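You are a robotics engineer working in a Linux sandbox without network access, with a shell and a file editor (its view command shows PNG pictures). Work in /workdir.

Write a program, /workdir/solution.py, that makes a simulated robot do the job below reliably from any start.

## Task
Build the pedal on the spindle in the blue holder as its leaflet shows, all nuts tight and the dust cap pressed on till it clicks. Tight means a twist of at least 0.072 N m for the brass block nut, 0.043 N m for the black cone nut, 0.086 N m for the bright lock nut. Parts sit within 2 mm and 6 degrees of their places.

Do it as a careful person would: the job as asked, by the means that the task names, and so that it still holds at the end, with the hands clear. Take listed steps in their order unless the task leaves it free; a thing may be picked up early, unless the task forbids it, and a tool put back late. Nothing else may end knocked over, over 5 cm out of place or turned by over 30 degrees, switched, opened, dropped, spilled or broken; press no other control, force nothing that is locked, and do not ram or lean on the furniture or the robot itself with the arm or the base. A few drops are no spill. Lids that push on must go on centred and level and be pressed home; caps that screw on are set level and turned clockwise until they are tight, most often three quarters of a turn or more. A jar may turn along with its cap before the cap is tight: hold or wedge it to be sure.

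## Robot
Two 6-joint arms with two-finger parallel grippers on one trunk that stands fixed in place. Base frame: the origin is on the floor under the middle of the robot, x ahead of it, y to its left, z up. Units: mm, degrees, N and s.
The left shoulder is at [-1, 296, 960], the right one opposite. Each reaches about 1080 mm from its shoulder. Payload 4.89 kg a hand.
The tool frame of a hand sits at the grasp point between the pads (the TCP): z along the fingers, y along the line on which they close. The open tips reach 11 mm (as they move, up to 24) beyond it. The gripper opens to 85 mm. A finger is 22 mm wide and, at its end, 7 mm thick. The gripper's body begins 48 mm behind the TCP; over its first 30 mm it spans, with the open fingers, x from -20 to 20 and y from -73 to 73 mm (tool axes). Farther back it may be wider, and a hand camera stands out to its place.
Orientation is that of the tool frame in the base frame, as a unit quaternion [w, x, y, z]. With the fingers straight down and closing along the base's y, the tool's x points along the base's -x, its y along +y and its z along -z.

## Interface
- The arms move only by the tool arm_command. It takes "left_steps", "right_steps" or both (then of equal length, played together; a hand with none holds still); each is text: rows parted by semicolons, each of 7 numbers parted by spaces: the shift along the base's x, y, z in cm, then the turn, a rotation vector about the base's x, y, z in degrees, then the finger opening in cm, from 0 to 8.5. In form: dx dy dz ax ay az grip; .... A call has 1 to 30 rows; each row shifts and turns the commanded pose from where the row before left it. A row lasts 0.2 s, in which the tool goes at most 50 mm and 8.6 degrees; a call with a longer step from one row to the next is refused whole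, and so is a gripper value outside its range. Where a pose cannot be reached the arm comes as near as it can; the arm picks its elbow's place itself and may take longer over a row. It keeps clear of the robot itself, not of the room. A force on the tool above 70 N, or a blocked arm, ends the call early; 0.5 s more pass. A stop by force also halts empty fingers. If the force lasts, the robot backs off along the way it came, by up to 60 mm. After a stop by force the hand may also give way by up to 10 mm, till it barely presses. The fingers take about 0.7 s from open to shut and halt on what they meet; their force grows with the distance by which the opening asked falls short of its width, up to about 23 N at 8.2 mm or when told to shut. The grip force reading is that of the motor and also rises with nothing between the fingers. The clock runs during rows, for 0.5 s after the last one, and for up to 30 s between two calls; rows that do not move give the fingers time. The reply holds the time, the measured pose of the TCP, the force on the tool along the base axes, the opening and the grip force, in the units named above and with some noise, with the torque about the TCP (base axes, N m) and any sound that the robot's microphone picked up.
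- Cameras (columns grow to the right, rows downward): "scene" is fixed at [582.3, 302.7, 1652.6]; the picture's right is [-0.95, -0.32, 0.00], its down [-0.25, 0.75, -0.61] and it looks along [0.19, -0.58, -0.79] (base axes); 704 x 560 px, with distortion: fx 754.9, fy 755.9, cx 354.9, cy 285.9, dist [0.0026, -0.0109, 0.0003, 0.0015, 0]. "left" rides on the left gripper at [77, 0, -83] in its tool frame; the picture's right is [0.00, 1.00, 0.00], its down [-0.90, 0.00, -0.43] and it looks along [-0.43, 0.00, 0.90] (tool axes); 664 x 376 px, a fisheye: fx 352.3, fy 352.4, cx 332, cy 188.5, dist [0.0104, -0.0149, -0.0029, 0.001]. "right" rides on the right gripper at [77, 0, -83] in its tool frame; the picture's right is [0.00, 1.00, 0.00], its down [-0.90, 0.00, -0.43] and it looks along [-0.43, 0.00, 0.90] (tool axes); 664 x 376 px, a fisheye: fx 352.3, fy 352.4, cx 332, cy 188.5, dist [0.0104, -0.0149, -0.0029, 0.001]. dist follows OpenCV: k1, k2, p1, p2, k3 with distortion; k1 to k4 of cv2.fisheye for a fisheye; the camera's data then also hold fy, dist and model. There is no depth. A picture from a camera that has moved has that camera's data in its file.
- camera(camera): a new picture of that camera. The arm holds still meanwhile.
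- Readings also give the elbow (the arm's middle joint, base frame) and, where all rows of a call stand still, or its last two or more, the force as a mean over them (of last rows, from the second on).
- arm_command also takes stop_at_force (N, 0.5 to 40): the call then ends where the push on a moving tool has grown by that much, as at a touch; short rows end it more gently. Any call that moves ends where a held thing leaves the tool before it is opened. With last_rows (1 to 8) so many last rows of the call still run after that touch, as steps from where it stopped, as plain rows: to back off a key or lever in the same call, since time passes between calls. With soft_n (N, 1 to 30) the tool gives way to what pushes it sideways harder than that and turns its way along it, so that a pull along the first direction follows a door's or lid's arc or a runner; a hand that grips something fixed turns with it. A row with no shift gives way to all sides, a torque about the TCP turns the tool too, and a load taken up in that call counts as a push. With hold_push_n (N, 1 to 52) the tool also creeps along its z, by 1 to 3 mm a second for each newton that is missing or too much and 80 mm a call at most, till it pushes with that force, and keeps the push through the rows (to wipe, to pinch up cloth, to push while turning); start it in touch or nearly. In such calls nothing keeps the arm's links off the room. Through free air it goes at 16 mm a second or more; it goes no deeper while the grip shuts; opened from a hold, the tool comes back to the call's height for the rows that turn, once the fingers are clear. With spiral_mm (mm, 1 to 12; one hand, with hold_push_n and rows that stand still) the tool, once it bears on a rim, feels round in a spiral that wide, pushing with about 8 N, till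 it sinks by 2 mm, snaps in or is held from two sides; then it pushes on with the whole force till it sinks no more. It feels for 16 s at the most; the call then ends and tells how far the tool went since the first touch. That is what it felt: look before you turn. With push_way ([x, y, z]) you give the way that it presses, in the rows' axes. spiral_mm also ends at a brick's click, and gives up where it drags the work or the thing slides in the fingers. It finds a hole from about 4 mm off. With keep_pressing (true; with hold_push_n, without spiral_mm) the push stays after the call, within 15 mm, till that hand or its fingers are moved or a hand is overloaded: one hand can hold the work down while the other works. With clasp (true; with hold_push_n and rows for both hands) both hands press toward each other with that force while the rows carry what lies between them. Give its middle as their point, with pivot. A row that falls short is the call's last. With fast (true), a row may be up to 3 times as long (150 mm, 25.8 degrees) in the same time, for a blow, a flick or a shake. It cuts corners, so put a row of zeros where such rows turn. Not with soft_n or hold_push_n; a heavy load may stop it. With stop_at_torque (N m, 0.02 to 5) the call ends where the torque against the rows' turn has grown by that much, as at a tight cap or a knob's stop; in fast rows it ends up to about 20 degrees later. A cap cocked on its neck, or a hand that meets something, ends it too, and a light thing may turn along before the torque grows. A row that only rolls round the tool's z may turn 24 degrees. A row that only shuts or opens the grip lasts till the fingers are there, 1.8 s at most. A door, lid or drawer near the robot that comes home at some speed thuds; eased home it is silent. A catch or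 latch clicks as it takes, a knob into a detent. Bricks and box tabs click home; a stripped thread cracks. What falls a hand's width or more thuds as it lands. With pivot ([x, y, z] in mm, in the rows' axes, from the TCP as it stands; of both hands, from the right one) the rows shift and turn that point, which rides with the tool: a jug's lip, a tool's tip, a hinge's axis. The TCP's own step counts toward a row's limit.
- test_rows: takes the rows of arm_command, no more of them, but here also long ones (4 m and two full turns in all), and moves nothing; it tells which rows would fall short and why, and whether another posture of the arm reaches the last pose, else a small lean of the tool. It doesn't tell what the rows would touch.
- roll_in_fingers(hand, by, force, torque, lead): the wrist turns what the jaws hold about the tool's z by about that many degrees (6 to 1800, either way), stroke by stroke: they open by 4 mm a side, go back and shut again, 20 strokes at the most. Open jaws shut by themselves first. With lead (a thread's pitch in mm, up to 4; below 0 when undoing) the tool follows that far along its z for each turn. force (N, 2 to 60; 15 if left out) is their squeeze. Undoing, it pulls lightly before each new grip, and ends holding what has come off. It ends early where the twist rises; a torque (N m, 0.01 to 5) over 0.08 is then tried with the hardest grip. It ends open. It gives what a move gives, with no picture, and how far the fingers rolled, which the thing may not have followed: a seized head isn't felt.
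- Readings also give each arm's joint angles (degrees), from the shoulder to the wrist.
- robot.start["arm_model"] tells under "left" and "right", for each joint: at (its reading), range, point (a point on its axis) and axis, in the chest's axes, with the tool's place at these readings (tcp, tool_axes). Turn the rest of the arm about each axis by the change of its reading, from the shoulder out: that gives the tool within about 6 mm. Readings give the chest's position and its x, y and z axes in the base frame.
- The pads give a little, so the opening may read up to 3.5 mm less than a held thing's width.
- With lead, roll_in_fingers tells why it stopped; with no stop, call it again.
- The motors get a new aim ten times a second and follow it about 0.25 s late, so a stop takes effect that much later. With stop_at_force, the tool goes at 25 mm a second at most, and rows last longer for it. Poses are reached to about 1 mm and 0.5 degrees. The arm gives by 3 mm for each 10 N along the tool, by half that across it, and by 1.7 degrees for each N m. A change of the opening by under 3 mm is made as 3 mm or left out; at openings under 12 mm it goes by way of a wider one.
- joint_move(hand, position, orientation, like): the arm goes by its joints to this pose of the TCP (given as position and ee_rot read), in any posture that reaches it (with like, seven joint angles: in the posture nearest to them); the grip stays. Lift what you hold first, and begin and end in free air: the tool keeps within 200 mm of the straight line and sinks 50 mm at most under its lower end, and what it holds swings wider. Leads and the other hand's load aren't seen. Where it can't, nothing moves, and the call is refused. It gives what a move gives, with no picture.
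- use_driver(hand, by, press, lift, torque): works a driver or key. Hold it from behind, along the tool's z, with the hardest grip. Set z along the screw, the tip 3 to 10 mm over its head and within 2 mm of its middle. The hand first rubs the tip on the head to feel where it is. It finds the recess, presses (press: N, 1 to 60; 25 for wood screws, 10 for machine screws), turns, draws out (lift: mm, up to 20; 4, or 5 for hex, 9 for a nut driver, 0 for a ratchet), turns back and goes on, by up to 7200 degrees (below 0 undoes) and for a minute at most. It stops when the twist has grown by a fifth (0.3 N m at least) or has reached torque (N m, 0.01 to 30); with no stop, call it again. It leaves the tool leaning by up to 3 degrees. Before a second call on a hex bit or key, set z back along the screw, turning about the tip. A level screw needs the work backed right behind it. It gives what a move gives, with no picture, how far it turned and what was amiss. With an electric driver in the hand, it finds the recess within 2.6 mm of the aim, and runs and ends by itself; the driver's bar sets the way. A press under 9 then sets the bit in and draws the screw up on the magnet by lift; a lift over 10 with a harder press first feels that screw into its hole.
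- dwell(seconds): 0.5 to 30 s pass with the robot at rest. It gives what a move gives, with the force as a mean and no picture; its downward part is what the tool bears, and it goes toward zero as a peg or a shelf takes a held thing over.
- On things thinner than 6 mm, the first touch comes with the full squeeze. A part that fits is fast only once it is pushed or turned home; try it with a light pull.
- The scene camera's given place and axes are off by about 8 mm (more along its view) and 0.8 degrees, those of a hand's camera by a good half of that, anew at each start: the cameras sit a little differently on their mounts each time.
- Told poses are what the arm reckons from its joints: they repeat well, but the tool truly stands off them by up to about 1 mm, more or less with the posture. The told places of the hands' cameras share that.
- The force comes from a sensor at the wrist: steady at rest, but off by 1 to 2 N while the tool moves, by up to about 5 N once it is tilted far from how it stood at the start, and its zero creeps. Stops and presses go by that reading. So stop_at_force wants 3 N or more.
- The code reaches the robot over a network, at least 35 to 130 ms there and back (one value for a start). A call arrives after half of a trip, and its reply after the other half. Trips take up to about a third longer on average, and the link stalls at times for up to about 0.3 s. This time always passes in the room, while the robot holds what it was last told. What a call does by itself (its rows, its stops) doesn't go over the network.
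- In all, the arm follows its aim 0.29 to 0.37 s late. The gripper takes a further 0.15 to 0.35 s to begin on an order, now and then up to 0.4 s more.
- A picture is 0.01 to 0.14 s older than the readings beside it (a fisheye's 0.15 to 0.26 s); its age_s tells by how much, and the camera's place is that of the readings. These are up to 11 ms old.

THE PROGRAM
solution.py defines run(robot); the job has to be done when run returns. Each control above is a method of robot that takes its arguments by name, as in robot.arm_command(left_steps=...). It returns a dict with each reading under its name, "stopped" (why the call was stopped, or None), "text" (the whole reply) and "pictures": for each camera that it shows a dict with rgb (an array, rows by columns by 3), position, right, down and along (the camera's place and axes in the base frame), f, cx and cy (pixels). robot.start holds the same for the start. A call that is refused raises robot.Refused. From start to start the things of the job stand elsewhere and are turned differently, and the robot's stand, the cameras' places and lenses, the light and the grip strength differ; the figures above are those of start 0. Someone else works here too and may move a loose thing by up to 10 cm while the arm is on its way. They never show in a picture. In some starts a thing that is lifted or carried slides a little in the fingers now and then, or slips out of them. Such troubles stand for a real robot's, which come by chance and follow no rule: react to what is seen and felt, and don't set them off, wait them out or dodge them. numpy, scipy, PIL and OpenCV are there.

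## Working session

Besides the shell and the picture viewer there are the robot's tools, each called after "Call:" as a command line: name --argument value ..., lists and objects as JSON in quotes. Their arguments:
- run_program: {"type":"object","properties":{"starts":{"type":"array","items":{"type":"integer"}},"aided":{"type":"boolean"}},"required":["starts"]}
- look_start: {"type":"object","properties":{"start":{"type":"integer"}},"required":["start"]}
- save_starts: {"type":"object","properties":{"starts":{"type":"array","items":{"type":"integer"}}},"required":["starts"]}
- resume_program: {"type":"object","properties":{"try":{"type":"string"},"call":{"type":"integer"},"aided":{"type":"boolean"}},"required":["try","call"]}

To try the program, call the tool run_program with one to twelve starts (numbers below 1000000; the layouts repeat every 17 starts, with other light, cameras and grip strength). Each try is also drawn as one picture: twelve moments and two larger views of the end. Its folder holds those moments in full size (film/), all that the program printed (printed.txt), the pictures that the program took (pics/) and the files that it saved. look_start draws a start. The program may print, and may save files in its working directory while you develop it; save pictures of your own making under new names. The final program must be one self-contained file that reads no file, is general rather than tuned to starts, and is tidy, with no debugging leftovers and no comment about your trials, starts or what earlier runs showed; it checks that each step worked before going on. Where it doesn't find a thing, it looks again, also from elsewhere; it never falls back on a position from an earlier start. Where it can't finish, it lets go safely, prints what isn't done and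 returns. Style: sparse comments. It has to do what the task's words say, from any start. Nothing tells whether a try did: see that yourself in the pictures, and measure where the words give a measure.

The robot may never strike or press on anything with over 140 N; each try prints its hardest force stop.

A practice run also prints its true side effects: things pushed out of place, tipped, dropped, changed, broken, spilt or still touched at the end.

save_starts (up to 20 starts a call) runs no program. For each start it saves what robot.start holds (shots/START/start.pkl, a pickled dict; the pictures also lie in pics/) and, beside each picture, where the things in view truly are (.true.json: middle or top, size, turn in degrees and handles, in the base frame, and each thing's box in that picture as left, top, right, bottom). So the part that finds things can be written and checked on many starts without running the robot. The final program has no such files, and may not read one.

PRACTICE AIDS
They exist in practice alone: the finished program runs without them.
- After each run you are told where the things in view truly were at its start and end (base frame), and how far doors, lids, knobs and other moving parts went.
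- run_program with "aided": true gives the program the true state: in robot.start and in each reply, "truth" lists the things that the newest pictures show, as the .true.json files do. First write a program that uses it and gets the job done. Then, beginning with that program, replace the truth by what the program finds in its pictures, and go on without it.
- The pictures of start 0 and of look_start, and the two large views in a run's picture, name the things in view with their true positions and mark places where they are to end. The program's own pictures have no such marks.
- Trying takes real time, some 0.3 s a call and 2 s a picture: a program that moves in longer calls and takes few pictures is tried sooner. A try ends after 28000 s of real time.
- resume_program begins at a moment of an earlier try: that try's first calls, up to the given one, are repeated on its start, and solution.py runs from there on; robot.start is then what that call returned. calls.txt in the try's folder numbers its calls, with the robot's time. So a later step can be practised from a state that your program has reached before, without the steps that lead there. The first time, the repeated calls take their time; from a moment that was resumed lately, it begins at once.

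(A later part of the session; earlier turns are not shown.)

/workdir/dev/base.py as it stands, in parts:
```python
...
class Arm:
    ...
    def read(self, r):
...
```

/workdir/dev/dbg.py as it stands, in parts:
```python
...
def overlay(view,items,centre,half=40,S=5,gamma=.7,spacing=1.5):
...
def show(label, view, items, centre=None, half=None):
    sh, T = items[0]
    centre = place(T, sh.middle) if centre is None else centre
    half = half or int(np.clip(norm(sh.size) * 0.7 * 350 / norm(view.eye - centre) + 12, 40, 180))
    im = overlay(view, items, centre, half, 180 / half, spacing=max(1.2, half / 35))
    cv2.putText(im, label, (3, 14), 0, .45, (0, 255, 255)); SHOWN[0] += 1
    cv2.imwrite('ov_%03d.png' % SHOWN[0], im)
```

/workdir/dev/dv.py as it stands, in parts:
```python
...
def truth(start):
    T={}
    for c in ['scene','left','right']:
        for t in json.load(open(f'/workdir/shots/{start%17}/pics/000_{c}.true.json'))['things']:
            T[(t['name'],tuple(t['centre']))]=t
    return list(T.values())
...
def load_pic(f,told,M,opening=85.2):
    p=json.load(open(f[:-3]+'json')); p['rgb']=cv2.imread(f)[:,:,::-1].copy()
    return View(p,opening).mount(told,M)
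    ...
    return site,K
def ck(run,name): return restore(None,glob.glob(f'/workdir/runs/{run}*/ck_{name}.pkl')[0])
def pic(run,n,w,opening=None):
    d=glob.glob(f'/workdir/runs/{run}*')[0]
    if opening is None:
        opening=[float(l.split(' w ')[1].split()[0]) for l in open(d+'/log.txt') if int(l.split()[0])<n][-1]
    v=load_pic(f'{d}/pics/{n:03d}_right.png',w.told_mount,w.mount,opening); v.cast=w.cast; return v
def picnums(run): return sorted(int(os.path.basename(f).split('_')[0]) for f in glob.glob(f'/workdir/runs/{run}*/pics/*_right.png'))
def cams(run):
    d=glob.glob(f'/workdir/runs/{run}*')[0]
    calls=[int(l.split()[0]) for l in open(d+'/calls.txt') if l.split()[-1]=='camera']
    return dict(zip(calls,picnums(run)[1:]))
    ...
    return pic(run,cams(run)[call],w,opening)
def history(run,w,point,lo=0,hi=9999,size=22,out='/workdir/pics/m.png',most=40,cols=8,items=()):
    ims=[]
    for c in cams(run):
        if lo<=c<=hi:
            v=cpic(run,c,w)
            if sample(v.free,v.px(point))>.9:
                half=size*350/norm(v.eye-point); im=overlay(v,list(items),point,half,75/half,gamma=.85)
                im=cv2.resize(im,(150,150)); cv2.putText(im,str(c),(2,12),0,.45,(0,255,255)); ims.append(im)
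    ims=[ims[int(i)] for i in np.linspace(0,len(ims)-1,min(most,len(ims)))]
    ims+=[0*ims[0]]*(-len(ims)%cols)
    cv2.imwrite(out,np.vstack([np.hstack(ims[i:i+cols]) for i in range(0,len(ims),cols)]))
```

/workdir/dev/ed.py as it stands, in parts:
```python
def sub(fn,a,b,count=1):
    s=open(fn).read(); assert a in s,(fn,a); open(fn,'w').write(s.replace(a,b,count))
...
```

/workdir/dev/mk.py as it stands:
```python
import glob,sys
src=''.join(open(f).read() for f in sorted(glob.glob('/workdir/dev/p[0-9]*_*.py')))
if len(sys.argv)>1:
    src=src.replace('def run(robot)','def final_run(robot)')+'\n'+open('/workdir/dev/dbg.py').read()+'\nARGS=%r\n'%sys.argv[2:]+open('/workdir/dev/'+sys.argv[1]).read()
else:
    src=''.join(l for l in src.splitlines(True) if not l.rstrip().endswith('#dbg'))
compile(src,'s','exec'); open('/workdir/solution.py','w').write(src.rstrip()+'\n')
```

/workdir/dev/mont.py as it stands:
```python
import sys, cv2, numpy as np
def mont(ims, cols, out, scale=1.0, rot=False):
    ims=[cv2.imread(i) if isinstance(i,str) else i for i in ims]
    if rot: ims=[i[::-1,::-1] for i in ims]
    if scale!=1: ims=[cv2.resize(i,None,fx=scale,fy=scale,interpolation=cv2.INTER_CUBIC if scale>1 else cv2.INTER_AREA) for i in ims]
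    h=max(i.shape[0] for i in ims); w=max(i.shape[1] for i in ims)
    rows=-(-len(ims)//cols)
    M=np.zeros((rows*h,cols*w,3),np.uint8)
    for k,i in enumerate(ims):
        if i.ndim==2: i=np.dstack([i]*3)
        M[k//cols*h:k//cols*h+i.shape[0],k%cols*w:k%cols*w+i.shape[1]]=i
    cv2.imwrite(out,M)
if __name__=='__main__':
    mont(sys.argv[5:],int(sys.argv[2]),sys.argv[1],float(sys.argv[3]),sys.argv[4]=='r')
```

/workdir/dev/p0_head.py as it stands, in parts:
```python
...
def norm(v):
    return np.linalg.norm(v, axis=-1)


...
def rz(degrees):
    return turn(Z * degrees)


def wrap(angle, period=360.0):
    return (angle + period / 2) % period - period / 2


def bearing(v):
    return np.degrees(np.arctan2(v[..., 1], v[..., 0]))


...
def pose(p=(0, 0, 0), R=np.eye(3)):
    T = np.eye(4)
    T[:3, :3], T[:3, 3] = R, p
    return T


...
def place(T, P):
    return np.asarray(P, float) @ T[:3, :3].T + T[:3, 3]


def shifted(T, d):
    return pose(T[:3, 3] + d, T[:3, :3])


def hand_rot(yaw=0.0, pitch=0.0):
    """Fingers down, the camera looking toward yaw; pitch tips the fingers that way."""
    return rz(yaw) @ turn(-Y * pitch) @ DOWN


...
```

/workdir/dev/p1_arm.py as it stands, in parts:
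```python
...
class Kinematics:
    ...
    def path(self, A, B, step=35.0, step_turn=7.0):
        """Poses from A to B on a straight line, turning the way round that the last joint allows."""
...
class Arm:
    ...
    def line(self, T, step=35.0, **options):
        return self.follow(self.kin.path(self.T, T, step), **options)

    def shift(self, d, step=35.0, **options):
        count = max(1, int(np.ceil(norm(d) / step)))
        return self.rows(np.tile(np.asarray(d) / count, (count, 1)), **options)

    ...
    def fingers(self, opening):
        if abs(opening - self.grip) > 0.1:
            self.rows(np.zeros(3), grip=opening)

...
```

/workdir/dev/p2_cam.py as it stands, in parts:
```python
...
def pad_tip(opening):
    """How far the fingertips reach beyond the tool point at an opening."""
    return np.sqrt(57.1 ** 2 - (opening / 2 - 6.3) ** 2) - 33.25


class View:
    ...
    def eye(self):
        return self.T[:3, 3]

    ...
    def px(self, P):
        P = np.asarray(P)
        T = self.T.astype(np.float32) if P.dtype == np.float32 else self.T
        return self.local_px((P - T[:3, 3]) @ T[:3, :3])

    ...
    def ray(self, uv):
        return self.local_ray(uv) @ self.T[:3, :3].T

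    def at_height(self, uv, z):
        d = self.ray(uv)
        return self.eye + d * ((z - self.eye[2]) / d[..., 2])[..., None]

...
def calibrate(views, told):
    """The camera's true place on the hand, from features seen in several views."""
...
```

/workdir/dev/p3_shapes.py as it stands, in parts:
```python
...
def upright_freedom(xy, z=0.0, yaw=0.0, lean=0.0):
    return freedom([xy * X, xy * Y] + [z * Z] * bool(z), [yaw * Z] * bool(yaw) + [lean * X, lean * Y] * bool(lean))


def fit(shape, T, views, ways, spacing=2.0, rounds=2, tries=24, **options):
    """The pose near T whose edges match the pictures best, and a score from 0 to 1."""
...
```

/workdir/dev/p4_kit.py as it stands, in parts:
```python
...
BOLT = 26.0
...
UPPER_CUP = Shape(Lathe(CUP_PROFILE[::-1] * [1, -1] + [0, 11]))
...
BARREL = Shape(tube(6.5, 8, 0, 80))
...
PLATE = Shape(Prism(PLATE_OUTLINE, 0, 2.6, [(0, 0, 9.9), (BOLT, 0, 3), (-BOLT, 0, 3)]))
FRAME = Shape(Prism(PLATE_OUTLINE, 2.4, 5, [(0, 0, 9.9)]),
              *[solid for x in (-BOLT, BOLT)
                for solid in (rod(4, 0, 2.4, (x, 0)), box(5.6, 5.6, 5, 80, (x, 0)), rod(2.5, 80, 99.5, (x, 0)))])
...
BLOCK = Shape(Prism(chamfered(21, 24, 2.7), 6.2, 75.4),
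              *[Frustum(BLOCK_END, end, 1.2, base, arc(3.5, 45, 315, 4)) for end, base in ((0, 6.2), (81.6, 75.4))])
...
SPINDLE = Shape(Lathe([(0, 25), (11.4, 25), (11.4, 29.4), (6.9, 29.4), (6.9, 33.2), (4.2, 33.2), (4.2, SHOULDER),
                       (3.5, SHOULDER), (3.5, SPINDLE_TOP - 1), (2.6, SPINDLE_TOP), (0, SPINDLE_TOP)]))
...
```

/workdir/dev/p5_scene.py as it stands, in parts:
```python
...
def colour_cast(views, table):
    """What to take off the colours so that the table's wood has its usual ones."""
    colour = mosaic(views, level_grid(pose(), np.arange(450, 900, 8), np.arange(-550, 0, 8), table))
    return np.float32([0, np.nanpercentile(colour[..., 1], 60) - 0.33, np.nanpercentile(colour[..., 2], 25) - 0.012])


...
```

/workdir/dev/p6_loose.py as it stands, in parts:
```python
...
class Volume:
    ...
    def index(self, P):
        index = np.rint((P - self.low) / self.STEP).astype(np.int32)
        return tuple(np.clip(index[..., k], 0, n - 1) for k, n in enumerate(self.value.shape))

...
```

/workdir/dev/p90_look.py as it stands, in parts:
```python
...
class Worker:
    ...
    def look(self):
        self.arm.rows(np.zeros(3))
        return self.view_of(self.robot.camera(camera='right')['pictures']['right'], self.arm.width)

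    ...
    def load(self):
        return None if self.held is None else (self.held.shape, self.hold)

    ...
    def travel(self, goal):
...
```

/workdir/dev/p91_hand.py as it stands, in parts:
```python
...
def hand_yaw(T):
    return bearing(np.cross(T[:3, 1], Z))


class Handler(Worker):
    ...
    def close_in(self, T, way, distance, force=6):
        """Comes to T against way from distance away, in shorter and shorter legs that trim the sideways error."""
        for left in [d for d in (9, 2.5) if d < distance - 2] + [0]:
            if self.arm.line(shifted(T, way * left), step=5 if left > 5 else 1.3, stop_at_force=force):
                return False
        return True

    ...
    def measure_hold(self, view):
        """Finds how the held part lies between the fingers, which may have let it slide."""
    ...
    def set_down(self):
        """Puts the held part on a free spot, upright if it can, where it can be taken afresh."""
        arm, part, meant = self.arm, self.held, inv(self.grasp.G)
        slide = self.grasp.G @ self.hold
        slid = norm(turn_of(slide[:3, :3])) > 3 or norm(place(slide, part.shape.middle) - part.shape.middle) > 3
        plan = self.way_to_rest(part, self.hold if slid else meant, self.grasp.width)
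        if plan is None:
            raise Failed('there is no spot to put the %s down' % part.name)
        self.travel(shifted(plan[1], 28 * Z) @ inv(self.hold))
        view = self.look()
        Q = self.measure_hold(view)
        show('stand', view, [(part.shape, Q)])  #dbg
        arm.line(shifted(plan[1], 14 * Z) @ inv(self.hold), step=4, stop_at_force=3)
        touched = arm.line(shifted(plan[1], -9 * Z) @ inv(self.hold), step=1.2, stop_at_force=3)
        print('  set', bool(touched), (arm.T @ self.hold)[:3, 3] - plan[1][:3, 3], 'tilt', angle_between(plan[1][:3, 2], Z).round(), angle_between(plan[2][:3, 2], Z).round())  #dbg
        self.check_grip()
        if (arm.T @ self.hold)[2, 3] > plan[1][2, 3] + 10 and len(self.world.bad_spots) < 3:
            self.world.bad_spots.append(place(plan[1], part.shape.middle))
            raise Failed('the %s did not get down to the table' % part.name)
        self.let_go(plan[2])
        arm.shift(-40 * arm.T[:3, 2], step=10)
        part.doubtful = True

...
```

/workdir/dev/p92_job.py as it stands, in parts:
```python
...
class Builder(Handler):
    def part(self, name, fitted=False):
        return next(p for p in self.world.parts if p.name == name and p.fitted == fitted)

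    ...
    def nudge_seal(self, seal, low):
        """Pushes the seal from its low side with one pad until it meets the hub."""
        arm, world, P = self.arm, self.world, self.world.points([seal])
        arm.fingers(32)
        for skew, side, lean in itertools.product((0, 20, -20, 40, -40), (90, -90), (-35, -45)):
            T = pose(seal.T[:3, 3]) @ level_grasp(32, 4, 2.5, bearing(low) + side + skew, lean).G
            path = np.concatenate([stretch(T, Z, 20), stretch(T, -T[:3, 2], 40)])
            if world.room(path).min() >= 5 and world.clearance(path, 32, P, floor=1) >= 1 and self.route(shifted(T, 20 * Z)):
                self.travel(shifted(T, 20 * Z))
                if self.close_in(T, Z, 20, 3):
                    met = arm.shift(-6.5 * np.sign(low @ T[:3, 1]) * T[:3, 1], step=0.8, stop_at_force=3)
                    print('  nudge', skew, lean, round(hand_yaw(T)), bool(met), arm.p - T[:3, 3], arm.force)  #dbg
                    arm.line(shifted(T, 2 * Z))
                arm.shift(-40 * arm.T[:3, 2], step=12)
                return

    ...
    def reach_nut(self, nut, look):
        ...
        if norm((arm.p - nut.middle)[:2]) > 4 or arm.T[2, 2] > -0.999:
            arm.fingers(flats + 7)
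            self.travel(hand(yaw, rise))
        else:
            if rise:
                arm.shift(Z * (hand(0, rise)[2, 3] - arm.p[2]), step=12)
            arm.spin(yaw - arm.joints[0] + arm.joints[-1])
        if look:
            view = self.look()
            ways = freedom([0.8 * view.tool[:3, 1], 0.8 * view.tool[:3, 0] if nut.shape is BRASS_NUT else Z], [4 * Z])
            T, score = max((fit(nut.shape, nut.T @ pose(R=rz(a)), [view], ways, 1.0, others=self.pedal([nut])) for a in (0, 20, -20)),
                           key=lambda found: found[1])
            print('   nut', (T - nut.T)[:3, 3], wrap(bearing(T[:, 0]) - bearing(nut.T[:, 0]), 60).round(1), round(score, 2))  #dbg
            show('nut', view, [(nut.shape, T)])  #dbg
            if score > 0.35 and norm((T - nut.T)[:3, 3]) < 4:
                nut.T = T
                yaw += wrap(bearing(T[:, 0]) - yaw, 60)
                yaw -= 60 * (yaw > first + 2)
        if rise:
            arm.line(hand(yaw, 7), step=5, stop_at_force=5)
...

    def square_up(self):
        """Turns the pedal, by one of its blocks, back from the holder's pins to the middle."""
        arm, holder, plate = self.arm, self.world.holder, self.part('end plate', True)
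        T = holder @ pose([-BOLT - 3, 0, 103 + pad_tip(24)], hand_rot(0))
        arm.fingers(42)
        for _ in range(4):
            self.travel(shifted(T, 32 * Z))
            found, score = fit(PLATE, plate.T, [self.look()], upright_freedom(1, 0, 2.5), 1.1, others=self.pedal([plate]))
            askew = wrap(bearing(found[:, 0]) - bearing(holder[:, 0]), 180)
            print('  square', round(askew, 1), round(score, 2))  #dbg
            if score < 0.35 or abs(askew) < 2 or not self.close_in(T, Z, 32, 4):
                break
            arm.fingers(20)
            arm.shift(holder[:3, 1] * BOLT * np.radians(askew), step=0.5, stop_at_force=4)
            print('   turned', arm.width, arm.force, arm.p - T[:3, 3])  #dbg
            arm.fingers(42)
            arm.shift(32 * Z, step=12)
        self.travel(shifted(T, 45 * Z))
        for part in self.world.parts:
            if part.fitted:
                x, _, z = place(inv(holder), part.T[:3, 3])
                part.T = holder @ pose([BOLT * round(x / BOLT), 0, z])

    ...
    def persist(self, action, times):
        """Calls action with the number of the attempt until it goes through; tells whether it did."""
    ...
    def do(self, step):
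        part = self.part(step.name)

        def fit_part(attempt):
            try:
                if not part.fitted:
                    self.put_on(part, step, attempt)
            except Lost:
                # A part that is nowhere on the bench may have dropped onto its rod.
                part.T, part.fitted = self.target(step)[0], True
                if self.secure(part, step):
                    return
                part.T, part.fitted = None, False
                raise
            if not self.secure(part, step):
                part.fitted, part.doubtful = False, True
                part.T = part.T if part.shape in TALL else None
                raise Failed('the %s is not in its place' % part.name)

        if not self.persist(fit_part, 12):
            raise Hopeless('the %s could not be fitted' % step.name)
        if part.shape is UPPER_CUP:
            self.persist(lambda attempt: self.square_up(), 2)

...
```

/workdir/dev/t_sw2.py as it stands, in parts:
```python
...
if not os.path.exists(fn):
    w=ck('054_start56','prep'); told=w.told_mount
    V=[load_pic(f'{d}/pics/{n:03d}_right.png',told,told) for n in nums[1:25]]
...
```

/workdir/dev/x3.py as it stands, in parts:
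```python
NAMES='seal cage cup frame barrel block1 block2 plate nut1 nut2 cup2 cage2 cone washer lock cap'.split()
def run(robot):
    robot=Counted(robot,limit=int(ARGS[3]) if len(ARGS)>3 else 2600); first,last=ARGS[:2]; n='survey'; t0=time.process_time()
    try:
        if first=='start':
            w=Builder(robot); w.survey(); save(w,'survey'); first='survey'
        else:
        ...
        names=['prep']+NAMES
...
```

```bash
cd /workdir/dev; sed -n 1,40p p0_head.py; cat p7_world.py
```

```text
"""Builds the rubber-block pedal on the spindle in the blue holder, with the right arm and its hand camera."""
import functools
import itertools
import re

import cv2
import numpy as np
from scipy import ndimage
from scipy.optimize import least_squares
from scipy.spatial import ConvexHull, cKDTree
from scipy.spatial.transform import Rotation as Rot

X, Y, Z = np.eye(3)
DOWN = np.diag([-1.0, 1.0, -1.0])


class Failed(Exception):
    """Something went wrong that may go right at another attempt."""


class Slipped(Failed):
    """The held part has left the fingers."""


class Hopeless(Exception):
    """The job cannot be finished."""


class Lost(Hopeless):
    """A part is nowhere to be seen on the bench."""


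# ---------------------------------------------------------------- geometry

def unit(v):
    v = np.asarray(v, float)
    return v / (np.linalg.norm(v, axis=-1, keepdims=True) + 1e-12)


def norm(v):
# ---------------------------------------------------------------- keeping clear of things

class Part:
    def __init__(self, name, shape, T):
        self.name, self.shape, self.T = name, shape, T
        self.fitted = self.doubtful = self.checked = False

    @property
    def middle(self):
        return place(self.T, self.shape.middle)


@functools.lru_cache(200)
def hand_boxes(opening):
    """Low and high corners, in the tool frame, of boxes that cover the gripper and its camera."""
    half, tip = opening / 2, pad_tip(opening)
    elbow, knuckle = np.array([55.2 + 7 * np.sqrt(opening / 85), -63.5 - 0.28 * opening]), np.array([half + 25.7, tip - 51])
    finger = [(11, half, half + 7, tip - 38, tip), (8, half + 7, half + 12, tip - 45, tip - 6),
              (20.5, half - 1, half + 31, -60, tip - 39), (20.5, max(half - 10, 0), half + 31, -60, -38),
              (15, 30, elbow[0] + 9, -98, elbow[1])]
    finger += [(15, y - 9, y + 9, z - 9, z + 9) for y, z in np.linspace(elbow, knuckle, 5)]
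    boxes = [((-x, min(s * y0, s * y1), z0), (x, max(s * y0, s * y1), z1)) for x, y0, y1, z0, z1 in finger for s in (-1, 1)]
    boxes += [((-21, -44, -80), (21, 44, -47)), ((-33, -44, -100), (33, 44, -79)), ((-41, -41, -150), (41, 41, -98)),
              ((-59, -20, -122), (-34, 20, -79)), ((65, -17, -112), (99, 17, -79)), ((37, -11, -128), (82, 11, -97))]
    return np.array(boxes, float)


def corners(boxes):
    return np.concatenate([np.stack([boxes[:, i, 0], boxes[:, j, 1], boxes[:, k, 2]], -1)
                           for i, j, k in itertools.product((0, 1), repeat=3)])


class World:
    """What stands where, and how clear of it the arm would be."""
    FAR = 15.0

    def __init__(self, kin):
        self.kin, self.holder, self.site, self.table = kin, None, None, None
        self.fixed, self.parts, self.boards, self.walls, self.bad_spots = [], [], [], [], []
        self.leaflets, self.tree_key, self.last_tree = np.zeros((0, 3)), None, None

    def support(self, P):
        """The height of the table, board or holder under points."""
        height = np.full(np.shape(P)[:-1], self.table)
        for shape, T in [(BOARD, T) for T in self.boards] + [(HOLDER_BLOCK, self.holder)]:
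            over = shape.distance(place(inv(T), P) * [1, 1, 0] + 4 * Z) < 0
            height = np.where(over, self.table + shape.size[2], height)
        return height

    def solids(self, skip=()):
        return self.fixed + [(p.shape, p.T) for p in self.parts if p not in skip and p.T is not None]

    def points(self, skip=()):
        P = np.vstack([place(T, shape.skin) for shape, T in self.solids(skip)] + [self.leaflets])
        return P[P[:, 2] > self.table + 1].astype(np.float32)

    def free_spots(self, part):
        """Places on the table in front of the holder: first those with room round them and far from its edge."""
        spots = level_grid(self.site, np.arange(-320, -120, 45), np.arange(-90, 300, 45)).reshape(-1, 3)
        P = self.points([part])
        free = cKDTree(np.vstack([P] + self.bad_spots)[:, :2]).query(spots[:, :2])[0]
        tall = cKDTree(P[P[:, 2] > self.table + 27, :2]).query(spots[:, :2])[0]
        worth = np.minimum(free, 100) + np.minimum(tall, 170) - norm(spots - place(self.site, [-180, 60, 0])) / 5
        worth -= np.maximum(-185 - place(inv(self.site), spots)[:, 0], 0) ** 2 / 90
        return [spots[i] for i in np.argsort(-worth) if free[i] > 62 and spots[i, 0] > 385]

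    def tree(self):
        """A search tree of the points of all things, built anew when a part has moved."""
        key = tuple(np.round(p.middle / 2).tobytes() for p in self.parts if p.T is not None), len(self.leaflets)
        if key != self.tree_key:
            self.tree_key, self.last_tree = key, cKDTree(self.points()[::2])
        return self.last_tree

    def room(self, poses):
        """How far the arm's links stay from the walls, the table and the things on it; negative out of reach."""
        elbow, wrist1, wrist2, centre, _ = self.kin.solve(poses)[2]
        fore, along = unit(elbow - wrist1), poses[..., :3, 2]
        links = np.stack([elbow, wrist1, wrist2, centre, (wrist1 + wrist2) / 2, (wrist2 + centre) / 2, centre + 60 * along,
                          wrist1 + 70 * fore, wrist1 + 140 * fore, wrist1 + 210 * fore], -2)
        radii = np.array([66, 68, 66, 64, 54, 52, 52, 56, 56, 56])
        gap = np.minimum(links[..., 2] - self.table, self.tree().query(links, distance_upper_bound=110)[0]) - radii
        for inward, offset in self.walls:
            gap = np.minimum(gap, links @ inward - offset - 54)
        return np.where(self.kin.reaches(poses), gap.min(-1), -99)

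    def clearance(self, poses, opening, P, load=None, floor=-99.0):
        """The least gap between the hand, with its load (shape, place in the hand), and the points P, table or walls."""
        boxes, least = hand_boxes(opening).astype(np.float32), self.FAR
        outer, low, high = corners(boxes), boxes[:, 0].min(0) - self.FAR, boxes[:, 1].max(0) + self.FAR
        for T in np.reshape(poses, (-1, 4, 4)):
            ends = place(T, outer)
            least = min([least, ends[:, 2].min() - self.table] + [(ends @ inward).min() - offset for inward, offset in self.walls])
            q = (P - T[:3, 3].astype(np.float32)) @ T[:3, :3].astype(np.float32)
            near = q[(q[:, 2] < high[2]) & (q[:, 2] > low[2])]
            near = near[((near[:, :2] > low[:2]) & (near[:, :2] < high[:2])).all(1), None]
            if len(near):
                outside = np.maximum(boxes[:, 0] - near, near - boxes[:, 1])
                least = min(least, (norm(np.maximum(outside, 0)) + np.minimum(outside.max(-1), 0)).min())
            if load is not None:
                least = min(least, load[0].distance(place(inv(load[1]), q), self.FAR).min(),
                            place(T @ load[1], load[0].skin)[:, 2].min() - self.table)
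            if least < floor:
                break
        return least
```

```bash
cd /workdir; python - <<'EOF'
import glob,ast,os
for s in (55,63,64):
    d='runs/054_start%d'%s
    ck={os.path.basename(f)[3:-2]:int(open(f).read()) for f in glob.glob(d+'/ck_*.n')}
    rows=[(int(l.split()[0]),ast.literal_eval(l[l.index('['):])) for l in open(d+'/truth.txt')]
    print(s,' '.join('%d:f%s,b%s'%(c,[t[4]%180-90 for t in ts if t[0]=='frame'],[(t[3],t[4]%180-90) for t in ts if t[0]=='block' and t[3]>817]) for c,ts in rows if ck['block1']-32<c<=ck['block1']).replace('[','').replace(']',''))
EOF
grep -n "at_height" -B1 -A5 dev/p2_cam.py; grep -n "def find_boards" -A28 dev/p5_scene.py | grep -n score
```

```text
55 248:f0,b 249:f0,b 250:f0,b 252:f0,b 253:f0,b 254:f0,b 255:f0,b 256:f0,b 257:f0,b 258:f0,b(841, -4) 259:f0,b(937, 0) 260:f0,b(937, 0) 262:f0,b(938, 0) 263:f0,b(921, 0) 264:f0,b(917, 0) 265:f0,b(914, 0) 266:f0,b(917, 0) 267:f0,b(911, 0) 268:f1,b(821, 0) 269:f1,b(820, 0) 270:f1,b(820, 0) 271:f1,b(820, 0) 272:f1,b(820, 0) 273:f1,b(820, 0) 274:f1,b(820, 0) 276:f1,b(820, 0) 277:f1,b(820, 0)
63 235:f0,b 236:f0,b 237:f0,b 238:f0,b 239:f0,b 240:f0,b 241:f0,b(841, -72) 242:f0,b(937, 1) 243:f0,b(937, 0) 245:f0,b(938, 1) 246:f0,b(921, 1) 247:f0,b(917, 0) 248:f0,b(914, 1) 249:f0,b(917, 1) 250:f0,b(914, 0) 251:f0,b(917, 0) 252:f0,b(914, 1) 253:f0,b(917, 1) 254:f0,b(911, 0) 255:f-2,b(822, 1) 256:f-2,b(820, 1) 257:f-2,b(820, 1) 258:f-2,b(820, 1) 259:f-2,b(820, 1) 260:f-2,b(820, 1) 261:f-2,b(820, 1) 263:f-2,b(820, 1) 264:f-2,b(820, 1)
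64 327:f0,b 328:f0,b 330:f0,b 331:f0,b 332:f0,b 333:f0,b 334:f0,b 335:f0,b 336:f0,b(841, 11) 337:f0,b(937, 0) 338:f0,b(937, 0) 340:f0,b(938, 0) 341:f0,b(921, 0) 342:f0,b(918, 0) 343:f0,b(913, 0) 344:f0,b(916, 0) 345:f0,b(913, 1) 346:f0,b(916, 0) 347:f-1,b(910, 0) 348:f-1,b(821, 0) 349:f-1,b(820, 0) 350:f-1,b(820, 0) 351:f-1,b(820, 0) 352:f-1,b(820, 0) 353:f-1,b(820, 0) 354:f-1,b(820, 0) 356:f-1,b(820, 0) 357:f-1,b(820, 0)
63-
64:    def at_height(self, uv, z):
65-        d = self.ray(uv)
66-        return self.eye + d * ((z - self.eye[2]) / d[..., 2])[..., None]
67-
68-    def mount(self, told_mount, true_mount):
69-        """Places the camera by its calibrated mount and masks the fingers."""
```

```bash
cd /workdir/dev; cat > t_yaw.py <<'EOF'
from dv import *
run='065_start94'; d=glob.glob(f'/workdir/runs/{run}*')[0]
fn='cache/m94.pkl'
nums=picnums(run)
if not os.path.exists(fn):
    w=ck('054_start56','prep'); told=w.told_mount
    V=[load_pic(f'{d}/pics/{n:03d}_right.png',told,told) for n in nums[1:25]]
    cast=colour_cast(V[:3],740)
    for v in V: v.cast=cast
    pickle.dump((told,calibrate(V,told),cast),open(fn,'wb'))
told,M,cast=pickle.load(open(fn,'rb'))
C=cams(run); ims=[]
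H=pose([725,-365,740],rz(90))
for c,n in list(C.items())[46:84]:
    v=load_pic(f'{d}/pics/{n:03d}_right.png',told,M,40); v.cast=cast
    p=place(H,[26,0,115]); u=v.px(p)
    if 20<u[0]<640 and 10<u[1]<330 and norm(v.eye-p)<230:
        half=34*350/norm(v.eye-p); im=overlay(v,[],p,half,130/half,gamma=.55); cv2.putText(im,'%d/%d'%(c,n),(3,14),0,.5,(0,255,255)); ims.append(im)
ims=[cv2.resize(i,(260,260)) for i in ims][:24]; ims+=[0*ims[0]]*(-len(ims)%6)
cv2.imwrite('/workdir/pics/m.png',np.vstack([np.hstack(ims[i:i+6]) for i in range(0,len(ims),6)]))
EOF
python t_yaw.py
```

```text
(no output)
```

View /workdir/pics/m.png

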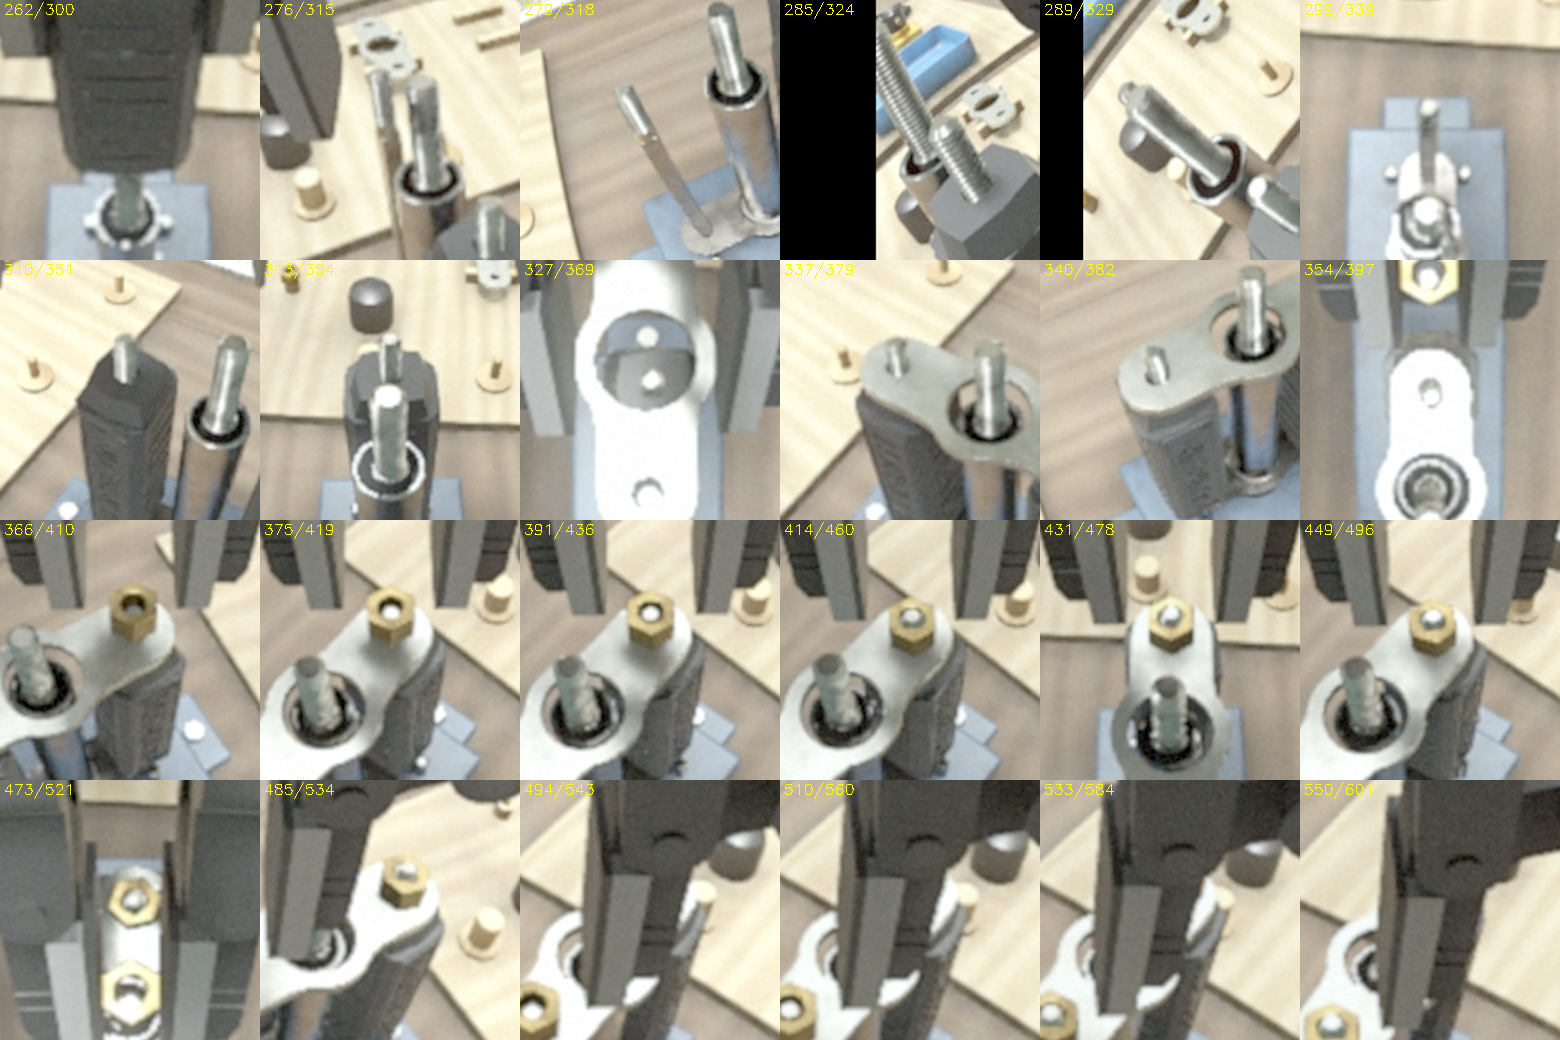

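```bash
cd /workdir/dev; python - <<'EOF'
exec(open('t_yaw.py').read().split('C=cams')[0])
H=pose([725,-365,740],rz(90))
def P(n,w=60):
    v=load_pic(f'{d}/pics/{n:03d}_right.png',told,M,w); v.cast=cast; return v
print(list(cams(run).items())[36:56])
def f(shape,T,V,others):
    A,s=max((fit(shape,T@pose(R=rz(a)),V,upright_freedom(.8,.8,2),1.1,others=others) for a in (-4,0,4)),key=lambda x:x[1])
    return (A-T)[:3,3],round(float(wrap(bearing(A[:,0])-90,180)),1),round(float(s),2)
B=lambda s:H@pose([26*s,0,38.6]); PL=H@pose([0,0,120.5]); F=H@pose([0,0,33.6]); O=[(SPINDLE,H),(BARREL,H@pose([0,0,39.6]))]
V=[P(315),P(318)]; print('b-',f(BLOCK,B(-1),V,O),'frame',f(FRAME,F,V,O+[(BLOCK,B(-1))]))
V=[P(339,24)]; print('frame',f(FRAME,F,V,O+[(BLOCK,B(-1))]))
V=[P(351),P(354)]; print('b+',f(BLOCK,B(1),V,O+[(BLOCK,B(-1))]),'b-',f(BLOCK,B(-1),V,O))
V=[P(379),P(382)]; print('b+',f(BLOCK,B(1),V,O+[(BLOCK,B(-1)),(PLATE,PL)]),'b-',f(BLOCK,B(-1),V,O+[(PLATE,PL)]),'plate',f(PLATE,PL,V,O))
for n in (397,410,419,436,460,478,496,534):
    V=[P(n,18)]; print(n,'b+',f(BLOCK,B(1),V,O+[(BLOCK,B(-1)),(PLATE,PL)]),'plate',f(PLATE,PL,V,O))
EOF
```

```text
[(180, 212), (184, 216), (194, 227), (211, 245), (214, 249), (218, 253), (228, 264), (239, 276), (242, 279), (245, 282), (248, 285), (252, 289), (262, 300), (276, 315), (279, 318), (282, 321), (285, 324), (289, 329), (299, 339), (310, 351)]
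b- (array([ 0.38,  1.65, -0.38]), 0.3, 0.49) frame (array([ 0.4 ,  0.91, -0.72]), 0.6, 0.49)
frame (array([0.35, 0.92, 0.1 ]), 0.8, 0.63)
b+ (array([ 0.53,  1.27, -0.52]), 1.5, 0.5) b- (array([ 0.07,  1.87, -0.2 ]), -0.6, 0.42)
b+ (array([0.42, 1.31, 1.33]), 0.5, 0.4) b- (array([ 0.73,  1.79, -0.75]), 0.2, 0.42) plate (array([0.45, 1.99, 0.02]), 0.7, 0.48)
397 b+ (array([-0.43,  0.68,  0.61]), 3.8, 0.3) plate (array([0.18, 1.48, 1.52]), 0.3, 0.81)
410 b+ (array([-0.06,  1.22, -1.23]), 1.6, 0.55) plate (array([ 0.4 ,  1.46, -0.03]), 0.5, 0.61)
419 b+ (array([ 0.51,  0.58, -0.86]), 1.8, 0.45) plate (array([0.5 , 0.77, 0.53]), 0.1, 0.69)
436 b+ (array([ 0.81,  0.04, -1.63]), 2.2, 0.46) plate (array([0.38, 0.64, 0.03]), -0.5, 0.67)
460 b+ (array([ 1.25, -0.35, -0.55]), 3.3, 0.46) plate (array([0.26, 0.28, 0.18]), -1.4, 0.66)
478 b+ (array([ 1.2 , -1.63, -1.09]), -0.4, 0.59) plate (array([-0.08,  0.14,  0.36]), -1.3, 0.67)
496 b+ (array([ 2.08, -0.63,  0.21]), 2.1, 0.5) plate (array([-0.05, -0.01,  0.37]), -3.4, 0.67)
534 b+ (array([ 1.8 , -0.31,  0.33]), 2.3, 0.56) plate (array([0.06, 0.11, 0.5 ]), -3.0, 0.57)
```

```bash
cd /workdir/dev; grep -n "score" p5_scene.py; cat > /tmp/e7.py <<'EOF'
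from ed import *
f='p92_job.py'
sub(f, '''    def square_up(self):
''', '''    def astride_block(self, side, yaw=0):
        return self.world.holder @ pose(R=rz(yaw)) @ pose([side * (BOLT + 3), 0, 103 + pad_tip(24)], hand_rot(0))

    def square_blocks(self):
        """Pinches each block square with the frame, turned against the holder's pins as the nuts will turn it."""
        arm = self.arm
        arm.fingers(42)
        for side in (-1, 1, -1):
            T = self.astride_block(side, -3)
            self.travel(shifted(T, 32 * Z))
            if self.close_in(T, Z, 32, 4):
                arm.fingers(20)
                print('  pinch', arm.width, arm.force, arm.p - T[:3, 3])  #dbg
                arm.fingers(42)
            arm.shift(32 * Z, step=12)

    def square_up(self):
''')
sub(f, "        T = holder @ pose([-BOLT - 3, 0, 103 + pad_tip(24)], hand_rot(0))\n", "        T = self.astride_block(-1)\n")
sub(f, '''        if part.shape is UPPER_CUP:
            self.persist''', '''        if part.shape is PLATE:
            self.persist(lambda attempt: self.square_blocks(), 2)
        if part.shape is UPPER_CUP:
            self.persist''')
sub(f, "met = arm.shift(-6.5", "arm.shift(-6.5")
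sub(f, "round(hand_yaw(T)), bool(met), ", "round(hand_yaw(T)), ")
f='p91_hand.py'
sub(f, '''        view = self.look()
        Q = self.measure_hold(view)
        show('stand', view, [(part.shape, Q)])  #dbg
''', '''        self.measure_hold(self.look())
''')
sub(f, "touched = arm.line(shifted(plan[1], -9 * Z)", "arm.line(shifted(plan[1], -9 * Z)")
sub(f, "print('  set', bool(touched), ", "print('  set', ")
sub('p2_cam.py', '''    def at_height(self, uv, z):
        d = self.ray(uv)
        return self.eye + d * ((z - self.eye[2]) / d[..., 2])[..., None]

''', '')
EOF
PYTHONPATH=. python /tmp/e7.py; python mk.py x3.py start nut2
```

```text
77:        T, score = fit(BOARD, T, nearest_views(views, T[:3, 3], 8), upright_freedom(4, 1, 2), spacing=8)
```

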